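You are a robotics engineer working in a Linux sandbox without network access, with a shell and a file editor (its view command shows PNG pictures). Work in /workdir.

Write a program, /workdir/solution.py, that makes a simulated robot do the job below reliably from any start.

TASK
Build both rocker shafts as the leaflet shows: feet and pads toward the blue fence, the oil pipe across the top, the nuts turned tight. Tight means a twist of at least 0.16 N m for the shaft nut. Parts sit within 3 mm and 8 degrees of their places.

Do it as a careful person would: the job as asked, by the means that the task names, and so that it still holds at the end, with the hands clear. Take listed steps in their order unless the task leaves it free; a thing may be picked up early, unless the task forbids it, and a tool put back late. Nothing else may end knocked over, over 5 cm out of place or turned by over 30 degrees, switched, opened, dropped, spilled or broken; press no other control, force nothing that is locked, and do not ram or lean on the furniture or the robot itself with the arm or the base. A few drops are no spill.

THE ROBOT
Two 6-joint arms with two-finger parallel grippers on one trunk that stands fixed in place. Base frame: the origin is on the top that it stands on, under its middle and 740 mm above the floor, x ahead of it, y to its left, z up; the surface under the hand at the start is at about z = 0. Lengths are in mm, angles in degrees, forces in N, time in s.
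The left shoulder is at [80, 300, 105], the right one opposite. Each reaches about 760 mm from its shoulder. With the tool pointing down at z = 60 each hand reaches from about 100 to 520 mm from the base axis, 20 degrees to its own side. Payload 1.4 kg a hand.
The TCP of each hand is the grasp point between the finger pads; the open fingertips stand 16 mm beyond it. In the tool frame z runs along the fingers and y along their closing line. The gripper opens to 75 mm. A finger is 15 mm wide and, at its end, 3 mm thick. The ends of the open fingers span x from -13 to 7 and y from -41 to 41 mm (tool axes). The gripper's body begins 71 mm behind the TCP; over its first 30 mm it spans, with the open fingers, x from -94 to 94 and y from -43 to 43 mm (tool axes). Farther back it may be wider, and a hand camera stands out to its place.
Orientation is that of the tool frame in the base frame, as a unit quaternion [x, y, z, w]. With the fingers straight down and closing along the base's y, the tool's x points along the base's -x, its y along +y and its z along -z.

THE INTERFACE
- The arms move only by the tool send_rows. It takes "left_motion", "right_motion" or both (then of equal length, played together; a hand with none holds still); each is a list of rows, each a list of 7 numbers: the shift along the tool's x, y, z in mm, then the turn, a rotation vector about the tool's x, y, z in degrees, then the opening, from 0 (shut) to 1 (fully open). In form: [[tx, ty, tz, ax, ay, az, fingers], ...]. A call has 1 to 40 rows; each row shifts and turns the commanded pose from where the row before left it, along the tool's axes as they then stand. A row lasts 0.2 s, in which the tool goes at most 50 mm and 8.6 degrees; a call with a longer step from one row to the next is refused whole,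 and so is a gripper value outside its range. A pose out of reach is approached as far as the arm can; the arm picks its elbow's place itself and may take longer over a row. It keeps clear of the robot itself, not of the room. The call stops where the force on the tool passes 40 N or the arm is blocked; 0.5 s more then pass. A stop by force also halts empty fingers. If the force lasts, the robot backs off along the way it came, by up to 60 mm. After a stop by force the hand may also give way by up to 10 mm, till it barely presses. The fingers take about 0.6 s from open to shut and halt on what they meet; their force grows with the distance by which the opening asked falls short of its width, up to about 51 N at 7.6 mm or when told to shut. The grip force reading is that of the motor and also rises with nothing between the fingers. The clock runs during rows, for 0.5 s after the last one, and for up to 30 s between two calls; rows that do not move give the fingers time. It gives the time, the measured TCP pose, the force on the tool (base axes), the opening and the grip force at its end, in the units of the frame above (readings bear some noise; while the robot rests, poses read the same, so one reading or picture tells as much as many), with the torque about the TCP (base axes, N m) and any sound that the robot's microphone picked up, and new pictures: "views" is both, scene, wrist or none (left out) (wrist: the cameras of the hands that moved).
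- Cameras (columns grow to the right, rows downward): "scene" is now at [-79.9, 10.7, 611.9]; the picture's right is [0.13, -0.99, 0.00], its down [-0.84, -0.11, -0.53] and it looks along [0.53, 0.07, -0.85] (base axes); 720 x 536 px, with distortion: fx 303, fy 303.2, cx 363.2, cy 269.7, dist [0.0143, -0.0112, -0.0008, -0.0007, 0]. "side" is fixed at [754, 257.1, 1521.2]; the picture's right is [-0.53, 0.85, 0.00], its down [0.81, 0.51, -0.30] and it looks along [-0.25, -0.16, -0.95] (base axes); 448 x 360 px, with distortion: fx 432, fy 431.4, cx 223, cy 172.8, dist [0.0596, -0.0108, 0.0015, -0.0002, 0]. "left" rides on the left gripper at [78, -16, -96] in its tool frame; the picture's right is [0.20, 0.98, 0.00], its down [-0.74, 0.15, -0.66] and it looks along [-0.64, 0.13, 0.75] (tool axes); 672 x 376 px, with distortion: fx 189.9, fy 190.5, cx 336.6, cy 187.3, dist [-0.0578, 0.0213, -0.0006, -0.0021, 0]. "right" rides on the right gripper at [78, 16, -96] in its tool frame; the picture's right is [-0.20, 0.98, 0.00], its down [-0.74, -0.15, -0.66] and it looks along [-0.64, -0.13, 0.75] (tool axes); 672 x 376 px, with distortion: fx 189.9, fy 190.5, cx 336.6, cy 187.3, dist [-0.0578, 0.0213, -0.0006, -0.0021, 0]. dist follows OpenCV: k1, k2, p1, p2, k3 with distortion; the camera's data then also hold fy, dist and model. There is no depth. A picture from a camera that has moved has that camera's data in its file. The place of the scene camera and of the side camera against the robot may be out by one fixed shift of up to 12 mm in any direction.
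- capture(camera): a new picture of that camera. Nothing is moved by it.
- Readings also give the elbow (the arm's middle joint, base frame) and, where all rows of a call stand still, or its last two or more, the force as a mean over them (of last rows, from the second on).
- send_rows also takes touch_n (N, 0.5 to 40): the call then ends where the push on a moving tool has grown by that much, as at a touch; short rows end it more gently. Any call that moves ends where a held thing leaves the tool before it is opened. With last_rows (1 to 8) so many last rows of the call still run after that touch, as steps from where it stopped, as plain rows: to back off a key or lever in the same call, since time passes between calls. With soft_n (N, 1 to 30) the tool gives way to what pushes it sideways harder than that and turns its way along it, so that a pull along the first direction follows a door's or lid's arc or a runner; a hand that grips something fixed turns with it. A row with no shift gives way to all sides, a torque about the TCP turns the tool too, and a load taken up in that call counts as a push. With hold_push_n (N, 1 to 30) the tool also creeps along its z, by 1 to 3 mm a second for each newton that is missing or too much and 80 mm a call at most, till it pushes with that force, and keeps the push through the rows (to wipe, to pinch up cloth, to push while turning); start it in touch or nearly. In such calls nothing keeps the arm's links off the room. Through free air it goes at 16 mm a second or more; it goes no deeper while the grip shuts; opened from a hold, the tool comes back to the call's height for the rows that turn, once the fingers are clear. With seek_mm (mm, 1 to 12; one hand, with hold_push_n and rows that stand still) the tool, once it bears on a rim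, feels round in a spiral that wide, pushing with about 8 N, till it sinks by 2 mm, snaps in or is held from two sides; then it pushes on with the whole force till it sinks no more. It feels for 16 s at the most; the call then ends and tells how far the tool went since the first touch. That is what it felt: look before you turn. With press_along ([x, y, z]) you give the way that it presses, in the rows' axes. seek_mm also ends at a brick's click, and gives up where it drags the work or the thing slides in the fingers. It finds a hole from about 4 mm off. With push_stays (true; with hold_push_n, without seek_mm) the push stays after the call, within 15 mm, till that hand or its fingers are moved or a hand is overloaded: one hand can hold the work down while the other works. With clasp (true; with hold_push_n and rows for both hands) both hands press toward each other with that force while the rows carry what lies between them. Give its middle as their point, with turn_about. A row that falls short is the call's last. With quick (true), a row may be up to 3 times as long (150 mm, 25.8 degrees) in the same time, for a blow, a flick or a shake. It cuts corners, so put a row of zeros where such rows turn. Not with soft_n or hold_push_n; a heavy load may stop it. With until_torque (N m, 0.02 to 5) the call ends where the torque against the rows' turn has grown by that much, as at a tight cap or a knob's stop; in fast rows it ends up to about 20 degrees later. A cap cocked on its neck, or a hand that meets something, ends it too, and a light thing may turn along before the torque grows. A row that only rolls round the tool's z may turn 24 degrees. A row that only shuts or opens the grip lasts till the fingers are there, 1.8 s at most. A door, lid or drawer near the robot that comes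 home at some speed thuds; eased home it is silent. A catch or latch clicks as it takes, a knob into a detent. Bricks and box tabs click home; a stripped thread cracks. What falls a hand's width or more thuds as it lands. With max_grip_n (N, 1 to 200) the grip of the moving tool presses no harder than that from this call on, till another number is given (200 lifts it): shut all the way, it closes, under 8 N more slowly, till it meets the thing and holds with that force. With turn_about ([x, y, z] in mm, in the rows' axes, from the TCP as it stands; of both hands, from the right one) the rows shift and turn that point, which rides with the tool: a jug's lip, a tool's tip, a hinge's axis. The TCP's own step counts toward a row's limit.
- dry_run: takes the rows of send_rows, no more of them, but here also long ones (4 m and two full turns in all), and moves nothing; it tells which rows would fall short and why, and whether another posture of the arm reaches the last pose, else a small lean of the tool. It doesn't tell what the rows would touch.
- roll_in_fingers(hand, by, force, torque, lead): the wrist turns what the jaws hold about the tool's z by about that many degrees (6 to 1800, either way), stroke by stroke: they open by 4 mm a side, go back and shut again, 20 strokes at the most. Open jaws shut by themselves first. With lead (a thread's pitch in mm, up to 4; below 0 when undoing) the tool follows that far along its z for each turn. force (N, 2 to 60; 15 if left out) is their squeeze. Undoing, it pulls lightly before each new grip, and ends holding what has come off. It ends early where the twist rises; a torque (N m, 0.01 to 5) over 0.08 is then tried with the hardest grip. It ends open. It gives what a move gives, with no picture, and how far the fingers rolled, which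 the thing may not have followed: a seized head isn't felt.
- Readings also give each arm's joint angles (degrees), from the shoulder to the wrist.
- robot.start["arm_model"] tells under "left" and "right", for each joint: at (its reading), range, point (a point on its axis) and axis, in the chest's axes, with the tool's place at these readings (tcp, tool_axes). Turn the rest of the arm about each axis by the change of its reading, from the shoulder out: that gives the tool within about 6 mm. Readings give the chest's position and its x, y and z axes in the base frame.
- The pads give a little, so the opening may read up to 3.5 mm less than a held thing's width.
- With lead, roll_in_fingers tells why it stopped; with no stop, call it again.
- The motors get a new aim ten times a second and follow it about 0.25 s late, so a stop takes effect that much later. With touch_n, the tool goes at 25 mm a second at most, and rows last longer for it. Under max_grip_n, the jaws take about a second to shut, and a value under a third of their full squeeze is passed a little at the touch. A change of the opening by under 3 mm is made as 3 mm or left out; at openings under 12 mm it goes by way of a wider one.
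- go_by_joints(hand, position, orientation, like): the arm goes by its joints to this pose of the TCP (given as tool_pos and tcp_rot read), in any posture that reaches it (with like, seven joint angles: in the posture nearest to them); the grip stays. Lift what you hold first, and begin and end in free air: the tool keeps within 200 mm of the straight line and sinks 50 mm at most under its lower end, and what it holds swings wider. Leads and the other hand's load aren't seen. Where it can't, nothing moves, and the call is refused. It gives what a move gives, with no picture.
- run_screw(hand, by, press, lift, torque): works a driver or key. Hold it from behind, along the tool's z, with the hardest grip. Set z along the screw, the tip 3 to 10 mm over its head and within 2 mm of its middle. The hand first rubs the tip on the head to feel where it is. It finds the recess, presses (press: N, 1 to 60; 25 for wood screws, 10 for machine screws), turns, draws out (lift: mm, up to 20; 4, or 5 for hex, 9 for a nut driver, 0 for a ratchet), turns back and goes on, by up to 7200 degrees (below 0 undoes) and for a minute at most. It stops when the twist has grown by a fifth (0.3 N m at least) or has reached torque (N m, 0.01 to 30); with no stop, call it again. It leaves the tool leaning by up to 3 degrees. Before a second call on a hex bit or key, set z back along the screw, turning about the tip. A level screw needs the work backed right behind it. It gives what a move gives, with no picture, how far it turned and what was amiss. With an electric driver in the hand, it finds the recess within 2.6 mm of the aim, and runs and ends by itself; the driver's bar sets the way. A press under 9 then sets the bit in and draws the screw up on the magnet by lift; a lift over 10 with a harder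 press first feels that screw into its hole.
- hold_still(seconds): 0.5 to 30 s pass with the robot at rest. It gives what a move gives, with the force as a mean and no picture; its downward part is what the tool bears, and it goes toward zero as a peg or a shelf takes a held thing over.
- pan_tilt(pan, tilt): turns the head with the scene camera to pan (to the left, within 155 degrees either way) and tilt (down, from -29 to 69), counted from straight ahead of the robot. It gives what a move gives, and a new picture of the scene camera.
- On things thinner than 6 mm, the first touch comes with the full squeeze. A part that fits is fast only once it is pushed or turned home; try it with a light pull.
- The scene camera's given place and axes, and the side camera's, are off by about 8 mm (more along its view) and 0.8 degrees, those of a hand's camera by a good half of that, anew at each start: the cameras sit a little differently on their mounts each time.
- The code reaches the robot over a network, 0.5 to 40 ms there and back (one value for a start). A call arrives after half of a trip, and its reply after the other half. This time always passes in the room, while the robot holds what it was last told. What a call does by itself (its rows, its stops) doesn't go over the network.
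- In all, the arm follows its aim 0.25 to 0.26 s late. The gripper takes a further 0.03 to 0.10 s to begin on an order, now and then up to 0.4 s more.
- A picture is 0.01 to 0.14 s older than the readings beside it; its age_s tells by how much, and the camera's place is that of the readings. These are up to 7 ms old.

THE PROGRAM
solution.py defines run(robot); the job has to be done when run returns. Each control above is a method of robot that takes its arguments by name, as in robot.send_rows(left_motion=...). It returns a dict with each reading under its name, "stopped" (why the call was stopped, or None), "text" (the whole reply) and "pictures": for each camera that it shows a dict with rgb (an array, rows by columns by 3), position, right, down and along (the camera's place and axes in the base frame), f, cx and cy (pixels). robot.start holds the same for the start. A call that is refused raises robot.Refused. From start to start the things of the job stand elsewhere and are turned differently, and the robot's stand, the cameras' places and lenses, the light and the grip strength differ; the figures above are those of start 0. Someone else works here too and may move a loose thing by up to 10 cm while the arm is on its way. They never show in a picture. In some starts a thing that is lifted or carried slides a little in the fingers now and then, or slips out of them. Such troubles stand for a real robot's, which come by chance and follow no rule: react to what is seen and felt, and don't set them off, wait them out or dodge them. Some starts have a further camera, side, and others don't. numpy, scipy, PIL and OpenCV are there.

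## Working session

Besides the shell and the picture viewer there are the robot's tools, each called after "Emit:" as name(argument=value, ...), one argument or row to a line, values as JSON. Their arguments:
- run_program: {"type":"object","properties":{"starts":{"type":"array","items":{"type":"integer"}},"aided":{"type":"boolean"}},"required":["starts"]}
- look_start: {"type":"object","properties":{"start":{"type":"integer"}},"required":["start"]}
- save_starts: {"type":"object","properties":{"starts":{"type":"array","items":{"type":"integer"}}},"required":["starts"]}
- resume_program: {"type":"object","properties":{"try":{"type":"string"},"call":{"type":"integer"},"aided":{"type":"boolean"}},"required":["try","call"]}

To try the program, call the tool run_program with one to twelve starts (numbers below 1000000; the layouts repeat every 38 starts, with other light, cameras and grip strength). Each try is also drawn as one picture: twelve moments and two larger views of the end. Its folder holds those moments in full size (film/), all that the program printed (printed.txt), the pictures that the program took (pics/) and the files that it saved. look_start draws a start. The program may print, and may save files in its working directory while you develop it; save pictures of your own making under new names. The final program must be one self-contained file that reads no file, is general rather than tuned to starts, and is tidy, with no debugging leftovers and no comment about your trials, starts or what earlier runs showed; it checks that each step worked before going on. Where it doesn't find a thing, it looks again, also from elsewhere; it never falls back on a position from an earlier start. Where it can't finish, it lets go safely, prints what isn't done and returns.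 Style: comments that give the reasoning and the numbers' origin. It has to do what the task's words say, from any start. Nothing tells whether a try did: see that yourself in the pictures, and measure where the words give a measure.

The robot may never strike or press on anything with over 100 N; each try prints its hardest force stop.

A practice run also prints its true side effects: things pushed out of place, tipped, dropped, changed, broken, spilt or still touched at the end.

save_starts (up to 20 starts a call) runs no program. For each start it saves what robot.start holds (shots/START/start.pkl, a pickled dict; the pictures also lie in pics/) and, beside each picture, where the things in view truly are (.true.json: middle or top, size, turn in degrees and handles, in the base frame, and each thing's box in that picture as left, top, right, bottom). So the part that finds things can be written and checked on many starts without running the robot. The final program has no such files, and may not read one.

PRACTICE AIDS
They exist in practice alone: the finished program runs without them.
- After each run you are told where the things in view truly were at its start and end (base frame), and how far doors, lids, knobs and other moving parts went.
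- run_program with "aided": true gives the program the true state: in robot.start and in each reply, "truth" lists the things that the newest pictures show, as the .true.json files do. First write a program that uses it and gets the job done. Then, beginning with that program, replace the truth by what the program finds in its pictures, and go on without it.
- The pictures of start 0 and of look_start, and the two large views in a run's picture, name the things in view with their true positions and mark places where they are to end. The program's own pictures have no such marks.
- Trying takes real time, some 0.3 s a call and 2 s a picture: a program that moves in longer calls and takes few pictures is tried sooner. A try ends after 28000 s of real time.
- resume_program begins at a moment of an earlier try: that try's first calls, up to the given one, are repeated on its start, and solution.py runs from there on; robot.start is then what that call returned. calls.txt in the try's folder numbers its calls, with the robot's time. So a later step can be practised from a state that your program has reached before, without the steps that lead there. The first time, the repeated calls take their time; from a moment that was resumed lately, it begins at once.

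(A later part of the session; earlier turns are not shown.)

View /workdir/v/m.png

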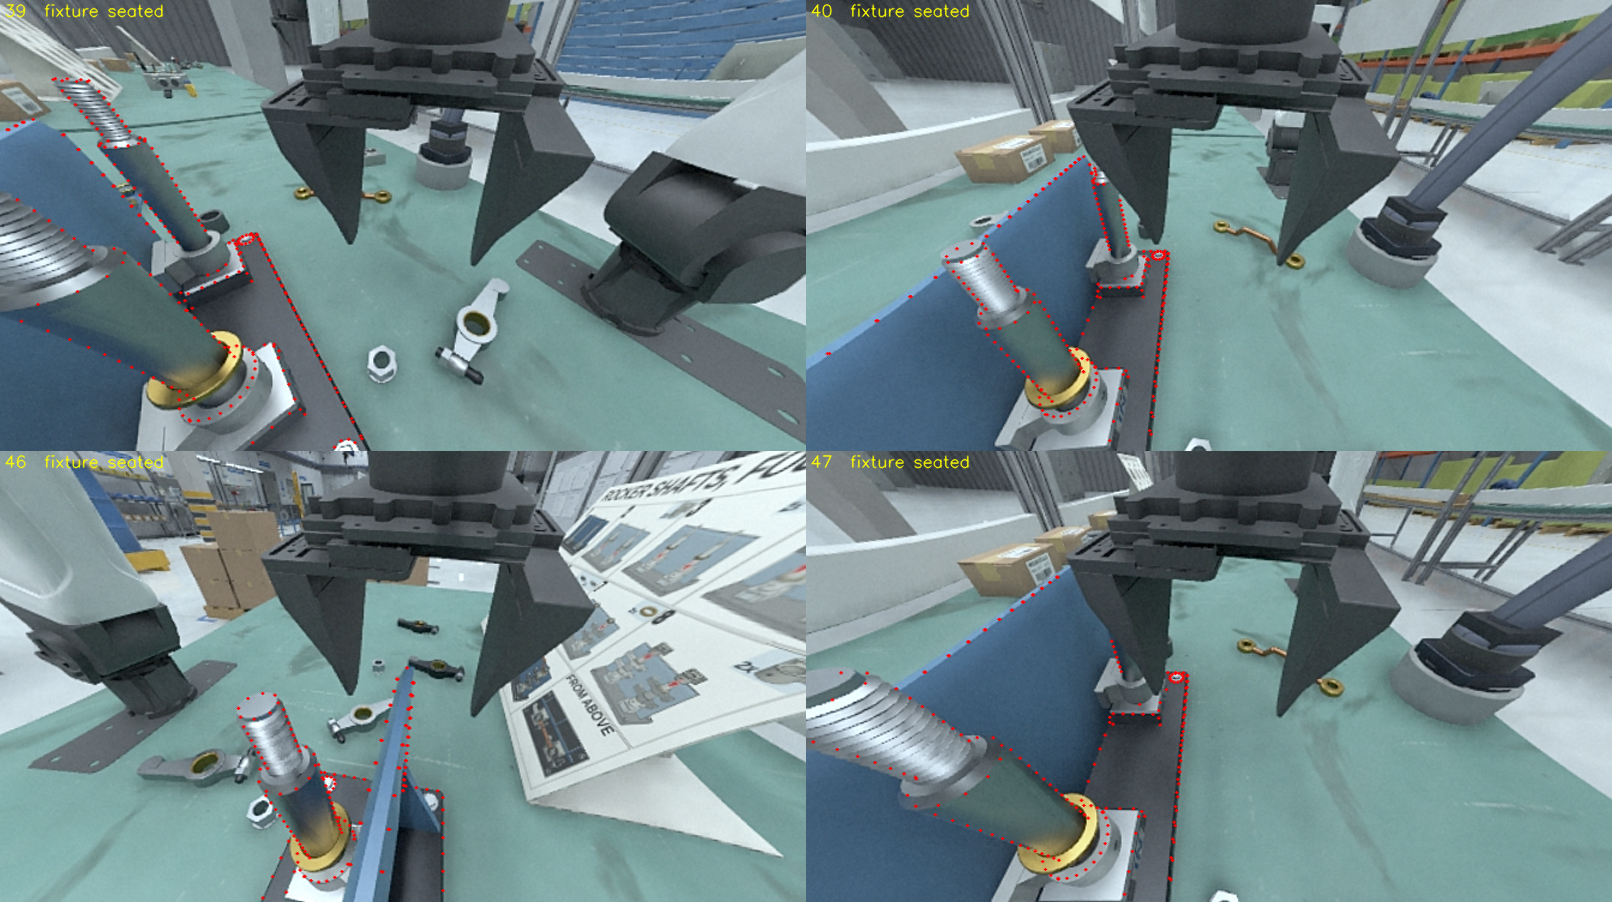

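```bash
cd /workdir; ls; wc -l src/*.py; cat src/a_geometry.py src/b_shapes.py src/c_parts.py
```

```text
dev
pics
runs
shots
solution.py
src
start0
v
   235 src/a_geometry.py
   145 src/b_shapes.py
   150 src/c_parts.py
   255 src/d_vision.py
   202 src/e_room.py
   207 src/f_arm.py
    88 src/g_plan.py
   220 src/h_find.py
   275 src/i_moves.py
   399 src/j_job.py
  2176 total
from collections import Counter
from itertools import product

import cv2
import numpy as np
from scipy.sparse.csgraph import dijkstra
from scipy.spatial.transform import Rotation

# ----------------------------------------------------------------------------
# Geometry. Poses are 4 x 4 matrices; lengths are in mm and angles in degrees.
# ----------------------------------------------------------------------------
inv = np.linalg.inv
norm = np.linalg.norm


def pose(rot=None, at=(0, 0, 0)):
    rot = np.eye(3) if rot is None else np.asarray(rot)
    at = np.asarray(at, float)
    out = np.zeros(np.broadcast_shapes(rot.shape[:-2], at.shape[:-1]) + (4, 4))
    out[..., :3, :3], out[..., :3, 3], out[..., 3, 3] = rot, at, 1
    return out


def turn(axis, angle):
    """Rotation(s) about the axis 0, 1 or 2."""
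    a = np.radians(angle)
    i, j = (axis + 1) % 3, (axis + 2) % 3
    out = np.zeros(np.shape(a) + (3, 3))
    out[..., axis, axis] = 1
    out[..., i, i] = out[..., j, j] = np.cos(a)
    out[..., j, i], out[..., i, j] = np.sin(a), -np.sin(a)
    return out


def flat(x, y, z=0.0, yaw=0.0):
    """The pose of something that lies level."""
    return pose(turn(2, yaw), np.stack(np.broadcast_arrays(x, y, z), -1))


def nudge(v):
    """The pose of a shift v[:3] and a rotation vector v[3:]."""
    v = np.asarray(v, float)
    return pose(Rotation.from_rotvec(v[..., 3:], degrees=True).as_matrix(), v[..., :3])


def rotvec(rot):
    return Rotation.from_matrix(rot).as_rotvec(degrees=True)


def six(frame):
    """The inverse of nudge."""
    return np.concatenate([frame[..., :3, 3], rotvec(frame[..., :3, :3])], -1)


def place(frame, points):
    """Points of a frame (or of a stack of frames) in the frame above it."""
    return points @ np.swapaxes(frame[..., :3, :3], -1, -2) + frame[..., None, :3, 3]


def shifted(frame, by):
    out = frame.copy()
    out[..., :3, 3] += by
    return out


def yaw_of(frame):
    return np.degrees(np.arctan2(frame[..., 1, 0] - frame[..., 0, 1],
                                 frame[..., 0, 0] + frame[..., 1, 1]))


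def lean_of(frame):
    return np.degrees(np.arccos(np.clip(frame[..., 2, 2], -1, 1)))


def wrap(angle, period=360.0):
    return (angle + period / 2) % period - period / 2


def attitude(heading, pitch):
    """Fingers down, then swung toward the heading by pitch: the closing line stays level."""
    return turn(2, heading) @ turn(1, 180.0 - np.asarray(pitch))


def between(a, b, steps):
    """Poses on the straight way from a (left out) to b."""
    t = np.arange(1, steps + 1)[:, None] / steps
    swing = Rotation.from_rotvec(t * rotvec(a[:3, :3].T @ b[:3, :3]), degrees=True)
    return pose(a[:3, :3] @ swing.as_matrix(), a[:3, 3] + t * (b[:3, 3] - a[:3, 3]))


# ----------------------------------------------------------------------------
# The arm's kinematics, with the lengths that robot.start["arm_model"] gives.
# Joints: base yaw, shoulder, elbow, wrist pitch, wrist yaw, roll; the same signs for both arms.
# ----------------------------------------------------------------------------
SIDE = {"left": 1, "right": -1}
OTHER = {"left": "right", "right": "left"}
BASE = {hand: np.array([60.0, 300.0 * side, 0.0]) for hand, side in SIDE.items()}
SHOULDER = (20.0, 105.0)            # out from the base axis, and up
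UPPER_ARM, FOREARM, WRIST = 264.0, 252.2, 74.0
FOREARM_CRANK = 13.76               # the forearm's line against the elbow's reading
TCP_FROM_WRIST = np.array([43.95, 0.0, 166.3])   # the fingers stand off the roll axis
JOINT_LOW = np.array([-148.0, -88, 2, -88, -88, -118])
JOINT_HIGH = np.array([148.0, 118, 175, 88, 88, 118])


def links(hand, q):
    """The shoulder, elbow and wrist points and the tool's pose for joint angles q[..., 6]."""
    q = np.asarray(q, float)
    yaw = turn(2, q[..., 0])

    def along(angle, length):
        return (yaw @ turn(1, angle))[..., 2] * length

    shoulder = BASE[hand] + yaw @ np.array([SHOULDER[0], 0, SHOULDER[1]])
    elbow = shoulder + along(q[..., 1], UPPER_ARM)
    wrist = elbow + along(q[..., 1] + q[..., 2] - FOREARM_CRANK, FOREARM)
    pitch = q[..., 1:4].sum(-1)
    pivot = wrist + along(pitch, WRIST)
    rot = yaw @ turn(1, pitch) @ turn(0, q[..., 4]) @ turn(2, q[..., 5])
    return shoulder, elbow, wrist, pivot, pose(rot, pivot + rot @ TCP_FROM_WRIST)


def forward(hand, q):
    return links(hand, q)[-1]


def inverse(hand, tool):
    """Joint angles for tool poses; out of reach the elbow comes out stretched."""
    rot = tool[..., :3, :3]
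    pivot = tool[..., :3, 3] - rot @ TCP_FROM_WRIST - BASE[hand]
    yaw = np.degrees(np.arctan2(pivot[..., 1], pivot[..., 0]))
    local = turn(2, -yaw) @ rot
    pitch = np.degrees(np.arctan2(local[..., 0, 2], local[..., 2, 2])) % 360
    side = -np.degrees(np.arcsin(np.clip(local[..., 1, 2], -1, 1)))
    roll = np.degrees(np.arctan2(local[..., 1, 0], local[..., 1, 1]))
    radius = np.hypot(pivot[..., 0], pivot[..., 1])
    out = radius - SHOULDER[0] - WRIST * np.sin(np.radians(pitch))
    up = pivot[..., 2] - SHOULDER[1] - WRIST * np.cos(np.radians(pitch))
    cosine = (out ** 2 + up ** 2 - UPPER_ARM ** 2 - FOREARM ** 2) / (2 * UPPER_ARM * FOREARM)
    bend = np.arccos(np.clip(cosine, -1, 1))
    lean = np.degrees(np.arctan2(out, up)
                      - np.arctan2(FOREARM * np.sin(bend), UPPER_ARM + FOREARM * np.cos(bend)))
    elbow = np.degrees(bend) + FOREARM_CRANK
    return np.stack([yaw, lean, elbow, pitch - lean - elbow, side, roll], -1)


def leeway(q):
    """How many degrees the joints keep from the nearest limit."""
    angles = np.radians([q[..., 1], q[..., 1] + q[..., 2] - FOREARM_CRANK, q[..., 1:4].sum(-1)])
    radius = SHOULDER[0] + np.tensordot([UPPER_ARM, FOREARM, WRIST], np.sin(angles), 1)
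    # A stretched elbow and a wrist over the base axis are singular, so they count as limits. So does
    # the fold of elbow and wrist from which dry_run tells that the arm would meet itself.
    return np.min([np.minimum(q - JOINT_LOW, JOINT_HIGH - q).min(-1), q[..., 2] - FOREARM_CRANK - 12,
                   (radius - 50) / 4, 167 - q[..., 2] - q[..., 3] / 2], 0)


def gravity_levers(hand, q):
    """What gravity does at each joint, from rough link weights (in kg m)."""
    q = np.asarray(q, float)
    shoulder, elbow, wrist, pivot, tool = links(hand, q)
    yaw = turn(2, q[..., 0])
    across = yaw[..., 1]
    grip = pivot + tool[..., :3, :3] @ np.array([5.0, 0, 70])
    masses = [(1.4, (shoulder + elbow) / 2), (1.0, (elbow + wrist) / 2), (0.4, wrist),
              (0.4, pivot), (0.7, grip)]
    joints = [(shoulder, across, 0), (elbow, across, 1), (wrist, across, 3),
              (pivot, (yaw @ turn(1, q[..., 1:4].sum(-1)))[..., 0], 4), (pivot, tool[..., :3, 2], 4)]
    out = [sum(m * (np.cross(at - point, [0, 0, -1]) * axis).sum(-1) for m, at in masses[first:])
           for point, axis, first in joints]
    return np.stack([0 * out[0]] + out, -1) / 1000


# Roughly how many mm the fingertips travel for a degree of each joint.
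JOINT_TRAVEL = np.array([7.0, 8, 7, 4.5, 3.2, 1.5])


class Chain:
    """Where an arm truly is for given joint readings: a Kalman filter fed by its own camera.

    The state is the base's error (6), the joints' offsets (6), their give under gravity (6), a
    shift of the tool (3) and a local rest (6) that fades as the arm moves on. The spreads are
    those of fits to many views of the fixture; the wrist's offsets are by far the largest.
    """
    SPREAD = np.array([12, 12, 6, 0.6, 0.6, 2, 0.1, 0.3, 0.3, 3, 2, 4, 0.01, 0.2, 0.2, 2, 2, 2,
                       2, 1, 4, 0.6, 0.6, 0.6, 0.15, 0.15, 0.15])
    GIVE = np.array([0, 0.35, 0.2, 3, 4, 0])     # degrees per kg m
    LOCAL = slice(21, 27)

    def __init__(self, hand):
        self.hand = hand
        self.state, self.covariance = np.zeros(len(self.SPREAD)), np.diag(self.SPREAD ** 2)

    def parts(self, q, state):
        """The base's correction, the joints' errors and the tool's correction."""
        base = pose(at=BASE[self.hand]) @ nudge(state[..., :6]) @ pose(at=-BASE[self.hand])
        errors = state[..., 6:12] + (self.GIVE + state[..., 12:18]) * gravity_levers(self.hand, q)
        return base, errors, pose(at=state[..., 18:21]) @ nudge(state[..., self.LOCAL])

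    def links(self, q):
        """The links in the arm's own frame, and that frame."""
        base, errors, tip = self.parts(q, self.state)
        *points, tool = links(self.hand, q + errors)
        return (*points, tool @ tip, base)

    def tool(self, q, state=None):
        base, errors, tip = self.parts(q, self.state if state is None else state)
        return base @ forward(self.hand, q + errors) @ tip

    def solve(self, tool):
        """The joint readings that bring the tool to these poses."""
        base, _, tip = self.parts(np.zeros(6), self.state)
        true = inverse(self.hand, inv(base) @ tool @ inv(tip))
        return true - self.parts(true - self.state[6:12], self.state)[1]

    def slopes(self, q):
        return six(inv(self.tool(q)) @ self.tool(q, self.state + 0.01 * np.eye(len(self.state)))).T / 0.01

    def doubt(self, q):
        """The covariance of the tool's pose, as a nudge."""
        slopes = self.slopes(q)
        return slopes @ self.covariance @ slopes.T

    def learn(self, q, found, covariance):
        """Take in a picture's verdict: the tool's nudge and the covariance that is left of doubt."""
        doubt = self.doubt(q)
        gain = self.covariance @ self.slopes(q).T @ inv(doubt)
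        self.state = self.state + gain @ found
        self.covariance = self.covariance - gain @ (doubt - covariance) @ gain.T

    def moved(self, distance):
        keep = np.ones(len(self.state))
        keep[self.LOCAL] = np.exp(-distance / 200)
        self.state = self.state * keep
        self.covariance = (self.covariance * np.outer(keep, keep)
                           + np.diag((1 - keep ** 2) * self.SPREAD ** 2))


# ----------------------------------------------------------------------------
# Shapes: the edges that a camera can see of a thing, and the solids that hide edges.
# ----------------------------------------------------------------------------
def circle(x, y, radius, count=16):
    a = np.arange(count) * 2 * np.pi / count
    return np.c_[x + radius * np.cos(a), y + radius * np.sin(a)]


class Shape:
    """Edge points with their tangents. Where radii isn't 0 the point is on a round bar's axis."""

    def __init__(self):
        self.points, self.tangents, self.radii = np.zeros((0, 3)), np.zeros((0, 3)), np.zeros(0)
        self.solids = []

    def add(self, points, tangents, radius=0.0):
        self.points = np.vstack([self.points, points])
        self.tangents = np.vstack([self.tangents, np.broadcast_to(tangents, np.shape(points))])
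        self.radii = np.r_[self.radii, np.broadcast_to(radius, len(points))]

    def line(self, a, b, count, radius=0.0):
        a, b = np.array(a, float), np.array(b, float)
        self.add(a + (np.arange(count)[:, None] + 0.5) / count * (b - a), (b - a) / norm(b - a), radius)

    def arc(self, x, y, z, radius, count, start=0, end=360):
        a = np.radians(start + (np.arange(count) + 0.5) / count * (end - start))
        self.add(np.c_[x + radius * np.cos(a), y + radius * np.sin(a), z + 0 * a],
                 np.c_[-np.sin(a), np.cos(a), 0 * a])

    def rod(self, a, b, radius, count):
        """A round bar: its two outlines depend on where it is seen from."""
        for signed in {radius, -radius}:
            self.line(a, b, count, signed)

    def prism(self, outline, low, high):
        """An upright convex solid (outline counter-clockwise), kept as half spaces."""
        q = np.array(outline, float)
        side = np.roll(q, -1, 0) - q
        n = np.c_[side[:, 1], -side[:, 0]] / norm(side, axis=1)[:, None]
        self.solids.append(np.vstack([np.c_[n, 0 * n[:, 0], (n * q).sum(1)],
                                      [0, 0, 1, high], [0, 0, -1, -low]]))

    def box(self, x0, x1, y0, y1, z0, z1, bevel, counts, foot=False):
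        """A box. Of edges rounded by a bevel only the outline shows."""
        def corners(inset):
            return [(x0 + inset, y0 + inset), (x1 - inset, y0 + inset),
                    (x1 - inset, y1 - inset), (x0 + inset, y1 - inset)]

        self.prism(corners(0.2 * bevel), z0 + 0.2 * bevel, z1 - 0.2 * bevel)
        ends = corners(bevel)
        for i, (a, b) in enumerate(zip(ends, ends[1:] + ends[:1])):
            for z in (z1 - bevel, z0 + bevel)[:1 + foot]:
                self.rod((*a, z), (*b, z), bevel, counts[i % 2])
            self.rod((*a, z0 + bevel), (*a, z1 - bevel), bevel, counts[2])

    def edges(self, eye):
        toward = eye - self.points
        toward -= self.tangents * (toward * self.tangents).sum(1, keepdims=True)
        far = norm(toward, axis=1, keepdims=True) + 1e-9
        radii = self.radii[:, None]
        near = np.minimum(np.abs(radii) / far, 1.0)
        return self.points + (np.abs(radii) * near * toward + radii * np.sqrt(1 - near ** 2)
                              * np.cross(self.tangents, toward)) / far, self.tangents

    def hides(self, eye, points, shrink=0.4):
        """Which of the points lie behind one of the solids."""
        hidden = np.zeros(len(points), bool)
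        for planes in self.solids:
            room = planes[:, 3] - shrink - planes[:, :3] @ eye
            rate = (points - eye) @ planes[:, :3].T
            t = room / np.where(np.abs(rate) < 1e-9, 1e-9, rate)
            enter = np.where(rate <= -1e-9, t, -np.inf).max(1)
            leave = np.where(rate > -1e-9, t, np.inf).min(1)
            hidden |= (enter < leave) & (enter < 1) & (leave > 0)
        return hidden


def in_sight(eye, points, blockers, shrink=0.4):
    """Which points none of the blockers, (shape, pose) pairs, hides."""
    shown = np.ones(len(points), bool)
    for shape, frame in blockers:
        back = inv(frame)
        shown &= ~shape.hides(place(back, eye[None])[0], place(back, points), shrink)
    return shown


# The fixture, measured from hand camera pictures. Its origin is on the bench midway between the
# shafts; x runs along the fence from the IN shaft to the EX shaft, y toward the fence.
SHAFT_X = (-65.0, 65.0)
PLATE = (-135.1, 124.9, -44.4, 75.2, 2.1, 11.7)     # x0, x1, y0, y1, z0, z1; between its bevels
FENCE = (-129.8, 115.7, 30.1, 38.9, 12.0, 151.1)
BLOCK = (-24.2, 24.2, -22.8, 24.5, 12.0, 34.1)      # under each shaft
SEAT_Z, SHOULDER_Z, STUD_TOP = 40.0, 146.0, 176.1
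SHAFT_RADIUS, STUD_RADIUS = 9.8, 5.37


def fixture_shape(stacks=(SEAT_Z, SEAT_Z)):
    """stacks: how high the two shafts are covered by parts."""
    shape = Shape()
    shape.box(*PLATE, 0, (24, 12, 1), foot=True)
    shape.box(*FENCE, 4.2, (24, 1, 14))
    shape.line((FENCE[0] + 3, FENCE[2], 14.2), (FENCE[1] - 3, FENCE[2], 14.2), 16)
    for x in (-122.0, 112.0):                       # the washers of the front bolts
        shape.arc(x, -32.1, 15.4, 8.25, 12)
    for x, stack in zip(SHAFT_X, stacks):
        shape.box(x + BLOCK[0], x + BLOCK[1], *BLOCK[2:], 0, (5, 5, 2))
        shape.arc(x, 0, 36.8, 15, 12)               # the foot of the boss that the parts sit on
        shape.prism(circle(x, 0, SHAFT_RADIUS), BLOCK[5], SHOULDER_Z)
        shape.prism(circle(x, 0, STUD_RADIUS), SHOULDER_Z, STUD_TOP)
        if stack < SHOULDER_Z - 12:
            shape.rod((x, 0, stack + 5), (x, 0, SHOULDER_Z - 3), SHAFT_RADIUS,
                      int((SHOULDER_Z - stack) / 6))
            shape.arc(x, 0, SHOULDER_Z, 9.45, 12)
        if stack < STUD_TOP - 12:
            shape.rod((x, 0, max(stack, SHOULDER_Z) + 4), (x, 0, STUD_TOP - 3), STUD_RADIUS, 8)
            shape.arc(x, 0, STUD_TOP, 5.05, 8)
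    return shape


# A finger's outline in the tool frame, measured from the hand cameras: at each z its thickness
# (on the flat face toward the camera, at x = 5.7) and the x of its curved back.
FINGER_Z = np.array([16.0, 8, 0, -10, -25, -40])
FINGER_THICK = np.array([3.0, 4.44, 5.88, 7.52, 13.53, 19.78])
FINGER_BACK = np.array([-2.0, -12.19, -20.21, -28.7, -41.73, -54.52])
FINGER_FACE = 5.7


def finger_outline(side, gap):
    outer = np.c_[FINGER_FACE + 0 * FINGER_Z, side * (gap / 2 + FINGER_THICK), FINGER_Z]
    inner = np.c_[FINGER_BACK, side * (gap / 2 + 0.051 * (16 - FINGER_Z)), FINGER_Z]
    return outer, inner


def finger_shape(gap):
    shape = Shape()
    for side in (-1, 1):
        outer, inner = finger_outline(side, gap)
        shape.line((FINGER_FACE, side * gap / 2, 16), outer[0], 3)
        for i in range(5):
            shape.line(outer[i], outer[i + 1], 4)
            if i:
                shape.line(inner[i], inner[i + 1], 4)
    return shape


# ----------------------------------------------------------------------------
# The parts, measured from hand camera pictures. A part's origin is the middle of its bore's lower
# end (the pipe's: midway between its eyes), and in its place it has the fixture's axes.
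# ----------------------------------------------------------------------------
PITCHES = (*range(5, 50, 5), 48)    # beyond that the camera would touch the bench


class Hold:
    """A way to hold a part; tool is the tool's pose in the part's frame."""

    def __init__(self, x, y, toe, heading, off, pitch, width):
        heading = heading + off
        self.pitch, self.width, self.toe, self.middle = pitch, width, toe, np.array([x, y, toe + 6, 1])
        self.awkward = 0.1 * abs(off)
        rot = attitude(heading, pitch)
        # The fingers' lowest corner lies so far behind (x, y) that the pads are centred on it.
        corner = np.array([x, y, toe]) - (8 - 0.22 * pitch) * turn(2, heading)[:, 0]
        self.tool = pose(rot, corner - rot @ (FINGER_FACE, 0, FINGER_Z[0]))

    def at(self, frames):
        """The tool's poses for a part that lies at frames; the fingertips stay over the bench."""
        tools = frames @ self.tool
        tools[..., 2, 3] += np.maximum(0, -self.toe - frames[..., 2, 3])
        return tools


class Kind:
    """period: the turn after which it looks the same (0 for round parts).

    discs (x, y, radius, top) cover it from above. A grip is (x, y, heading, play, width): the
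    fingers close across the heading, which may be off by play before they touch the part elsewhere.
    toe is the fingertips' height over the part's underside.
    """

    def __init__(self, name, height, period, toe, discs, grips):
        self.name, self.height, self.period = name, height, period
        self.middle = max(height / 2, toe + 5)
        self.turns = np.arange(0, 360, period or 15)
        self.holds = [Hold(x, y, toe, heading, off, pitch, width) for x, y, heading, play, width in grips
                      for off in np.unique(np.linspace(-play, play, 5)) for pitch in PITCHES]
        self.discs, self.shape = np.array(discs, float), Shape()
        self.bores, self.face = [], np.zeros((0, 3))    # face: points on its top, to read its colour at
        self.balls = np.array([(x + u, y + v, z, 4.0) for x, y, radius, top in self.discs
                               for u, v in circle(0, 0, radius - 4, 8 if radius > 9 else 1 + 3 * (radius > 5))
                               for z in {min(4, top / 2), max(top - 4, top / 2)}])

    def blocks(self, frame):
        return [post(*place(frame, np.array([[x, y, 0]]))[0, :2], radius, frame[2, 3] + top)
                for x, y, radius, top in self.discs]

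    def ring(self, x, outer, bore, low, high, arcs=((0, 360),)):
        for start, end in arcs:
            self.shape.arc(x, 0, high, outer, (end - start) // 15, start, end)
            self.shape.arc(x, 0, low, outer, (end - start) // 24, start, end)
        self.shape.arc(x, 0, high, bore, 16)
        self.shape.rod((x, 0, low), (x, 0, high), outer + 0.25, int((high - low) / 4) + 1)
        self.shape.prism(circle(x, 0, outer, 24), low, high)
        self.bores.append((x, bore))
        self.face = np.vstack([self.face, np.c_[circle(x, 0, 0.4 * bore + 0.6 * outer), np.full(16, high)]])

    def wall(self, a, b, low, high, count):
        self.shape.line((*a, high), (*b, high), count)
        self.shape.line((*a, low), (*b, low), (count + 1) // 2)


def make_round(name, outer, height, toe):
    kind = Kind(name, height, 0, toe, [(0, 0, outer, height)], [(0, 0, 0, 0, 2 * outer)])
    kind.ring(0, outer - 0.15, 10.3, 0.3, height - 0.3)
    return kind


def make_pedestal():
    kind = Kind("pedestal", 22, 360, 5,
                [(0, 0, 17, 22), (-9, 20, 9, 22), (9, 20, 9, 22), (0, 20, 9, 22),
                 (-19, 25.4, 4, 22), (19, 25.4, 4, 22)],
                [(0, 0, 90, 10, 34), (0, 0, 270, 12, 34), (0, 6, 0, 0, 46.4), (0, 6, 180, 0, 46.4)])
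    kind.ring(0, 16.75, 10.45, 0.2, 21.9, ((135, 405),))
    kind.shape.prism([(-22.9, 21.7), (22.9, 21.7), (22.9, 29.4), (-22.9, 29.4)], 0, 21.9)
    kind.shape.prism([(-12.9, 12), (12.9, 12), (17.1, 21.7), (-17.1, 21.7)], 0, 21.9)
    kind.wall((-22.9, 29.4), (22.9, 29.4), 0, 21.9, 12)
    for s in (-1, 1):
        outline = [(s * 12.9, 12), (s * 17.1, 21.7), (s * 22.9, 21.7), (s * 22.9, 29.4)]
        for a, b in zip(outline, outline[1:]):
            kind.wall(a, b, 0, 21.9, 2)
        for corner in outline[2:]:
            kind.shape.line((*corner, 0), (*corner, 21.9), 3)
    return kind


def make_rocker(name, length):
    pad = 8 - length
    kind = Kind(name, 16, 360, 3.5,
                [(0, 0, 17, 16), (-22, 0, 9.5, 15), (-34, 0, 8, 15), (pad, 5.5, 9.5, 15), (22, 0, 9, 15),
                 (36, 0, 8, 16), (36, -12, 7, 15), (36, 15, 5, 13)],
                [(0, 0, 0, 25, 34), (0, 0, 180, 25, 34)])
    kind.ring(0, 16.7, 10.3, 0.3, 15.7, ((42, 138), (222, 318)))
    shape = kind.shape
    shape.prism([(-length, -3.6), (-12, -10.5), (-12, 10.5), (-length, 3.6)], 1.5, 14.2)
    shape.prism([(12, -10.7), (29, -6.8), (29, 6.8), (12, 10.7)], 1.5, 14.2)
    shape.prism(circle(pad, 6.2, 7.9), 1.5, 14.2)
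    shape.prism([(29, -7), (43, -7), (43, 7), (29, 7)], 1.5, 14.2)
    kind.face = np.array([(x, y, 14.2) for x in np.linspace(pad, 26, 12) for y in (-2, 2) if abs(x) > 17])
    kind.wall((-length, -3.6), (-13, -10.4), 1.5, 14.2, 12)
    kind.wall((-13, 10.4), (pad + 9, 6.2), 1.5, 14.2, 8)
    kind.wall((-length, -3.6), (-length, 6.2), 1.5, 14.2, 2)
    shape.arc(pad, 6.2, 14.2, 7.9, 8, 0, 180)
    shape.line((-length, -3.6, 1.5), (-length, -3.6, 14.2), 3)
    for s in (-1, 1):
        kind.wall((13, s * 10.5), (26, s * 7.4), 1.5, 14.2, 4)
    shape.rod((36, -5, 8), (36, 6, 8), 6.8, 3)      # the adjuster's boss, and its screw
    shape.rod((36, 8, 8), (36, 17, 8), 3.9, 3)
    for y in (-18, 20.3):
        shape.line((34, y, 8), (38, y, 8), 2)
    return kind


def make_pipe():
    kind = Kind("pipe", 8, 180, 10,
                [(s * x, 0, r, top) for s in (-1, 1) for x, r, top in (
                    (65, 14, 8), (47, 5, 8), (38, 5, 9), (29, 5, 17), (20, 5, 24), (12, 5, 24), (4, 5, 24))],
                [(0, 0, 0, 0, 8)])
    kind.shape.rod((-19, 0, 19.5), (19, 0, 19.5), 4, 10)
    for s in (-1, 1):
        kind.ring(s * 65, 13.6, 6.65, 0.3, 7.7)
        kind.shape.prism([(s * 44 + u, v) for u, v in ((-9, -3), (9, -3), (9, 3), (-9, 3))], 1, 6)
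        kind.shape.rod((s * 50, 0, 4), (s * 37, 0, 4), 4, 3)
        kind.shape.rod((s * 33, 0, 6.2), (s * 23, 0, 17.3), 4, 3)
    return kind


def make_nut():
    kind = Kind("nut", 15, 60, 4, [(0, 0, 11.5, 15)], [(0, 0, 0, 0, 19)])
    corners = circle(0, 0, 10.9, 6)
    kind.shape.prism(corners, 0, 15)
    kind.bores, kind.face = [(0, 5.55)], np.c_[circle(0, 0, 7.8), np.full(16, 15)]
    kind.shape.arc(0, 0, 15, 5.55, 12)
    kind.shape.arc(0, 0, 0.6, 11.2, 14)             # the flange
    for a, b in zip(corners, np.roll(corners, 1, 0)):
        kind.shape.line((*a, 15), (*b, 15), 4)
        kind.shape.line((*a, 2), (*a, 15), 2)
    return kind


PEDESTAL, PIPE, NUT = make_pedestal(), make_pipe(), make_nut()
INLET, EXHAUST = make_rocker("inlet rocker", 59.6), make_rocker("exhaust rocker", 51.6)
WASHER, SLEEVE = make_round("washer", 16, 4, -4), make_round("sleeve", 14, 24, 6)
KINDS = (PEDESTAL, INLET, EXHAUST, WASHER, SLEEVE, PIPE, NUT)
RACK_Z = 12.0       # the washers lie on the ridges of a rack
```

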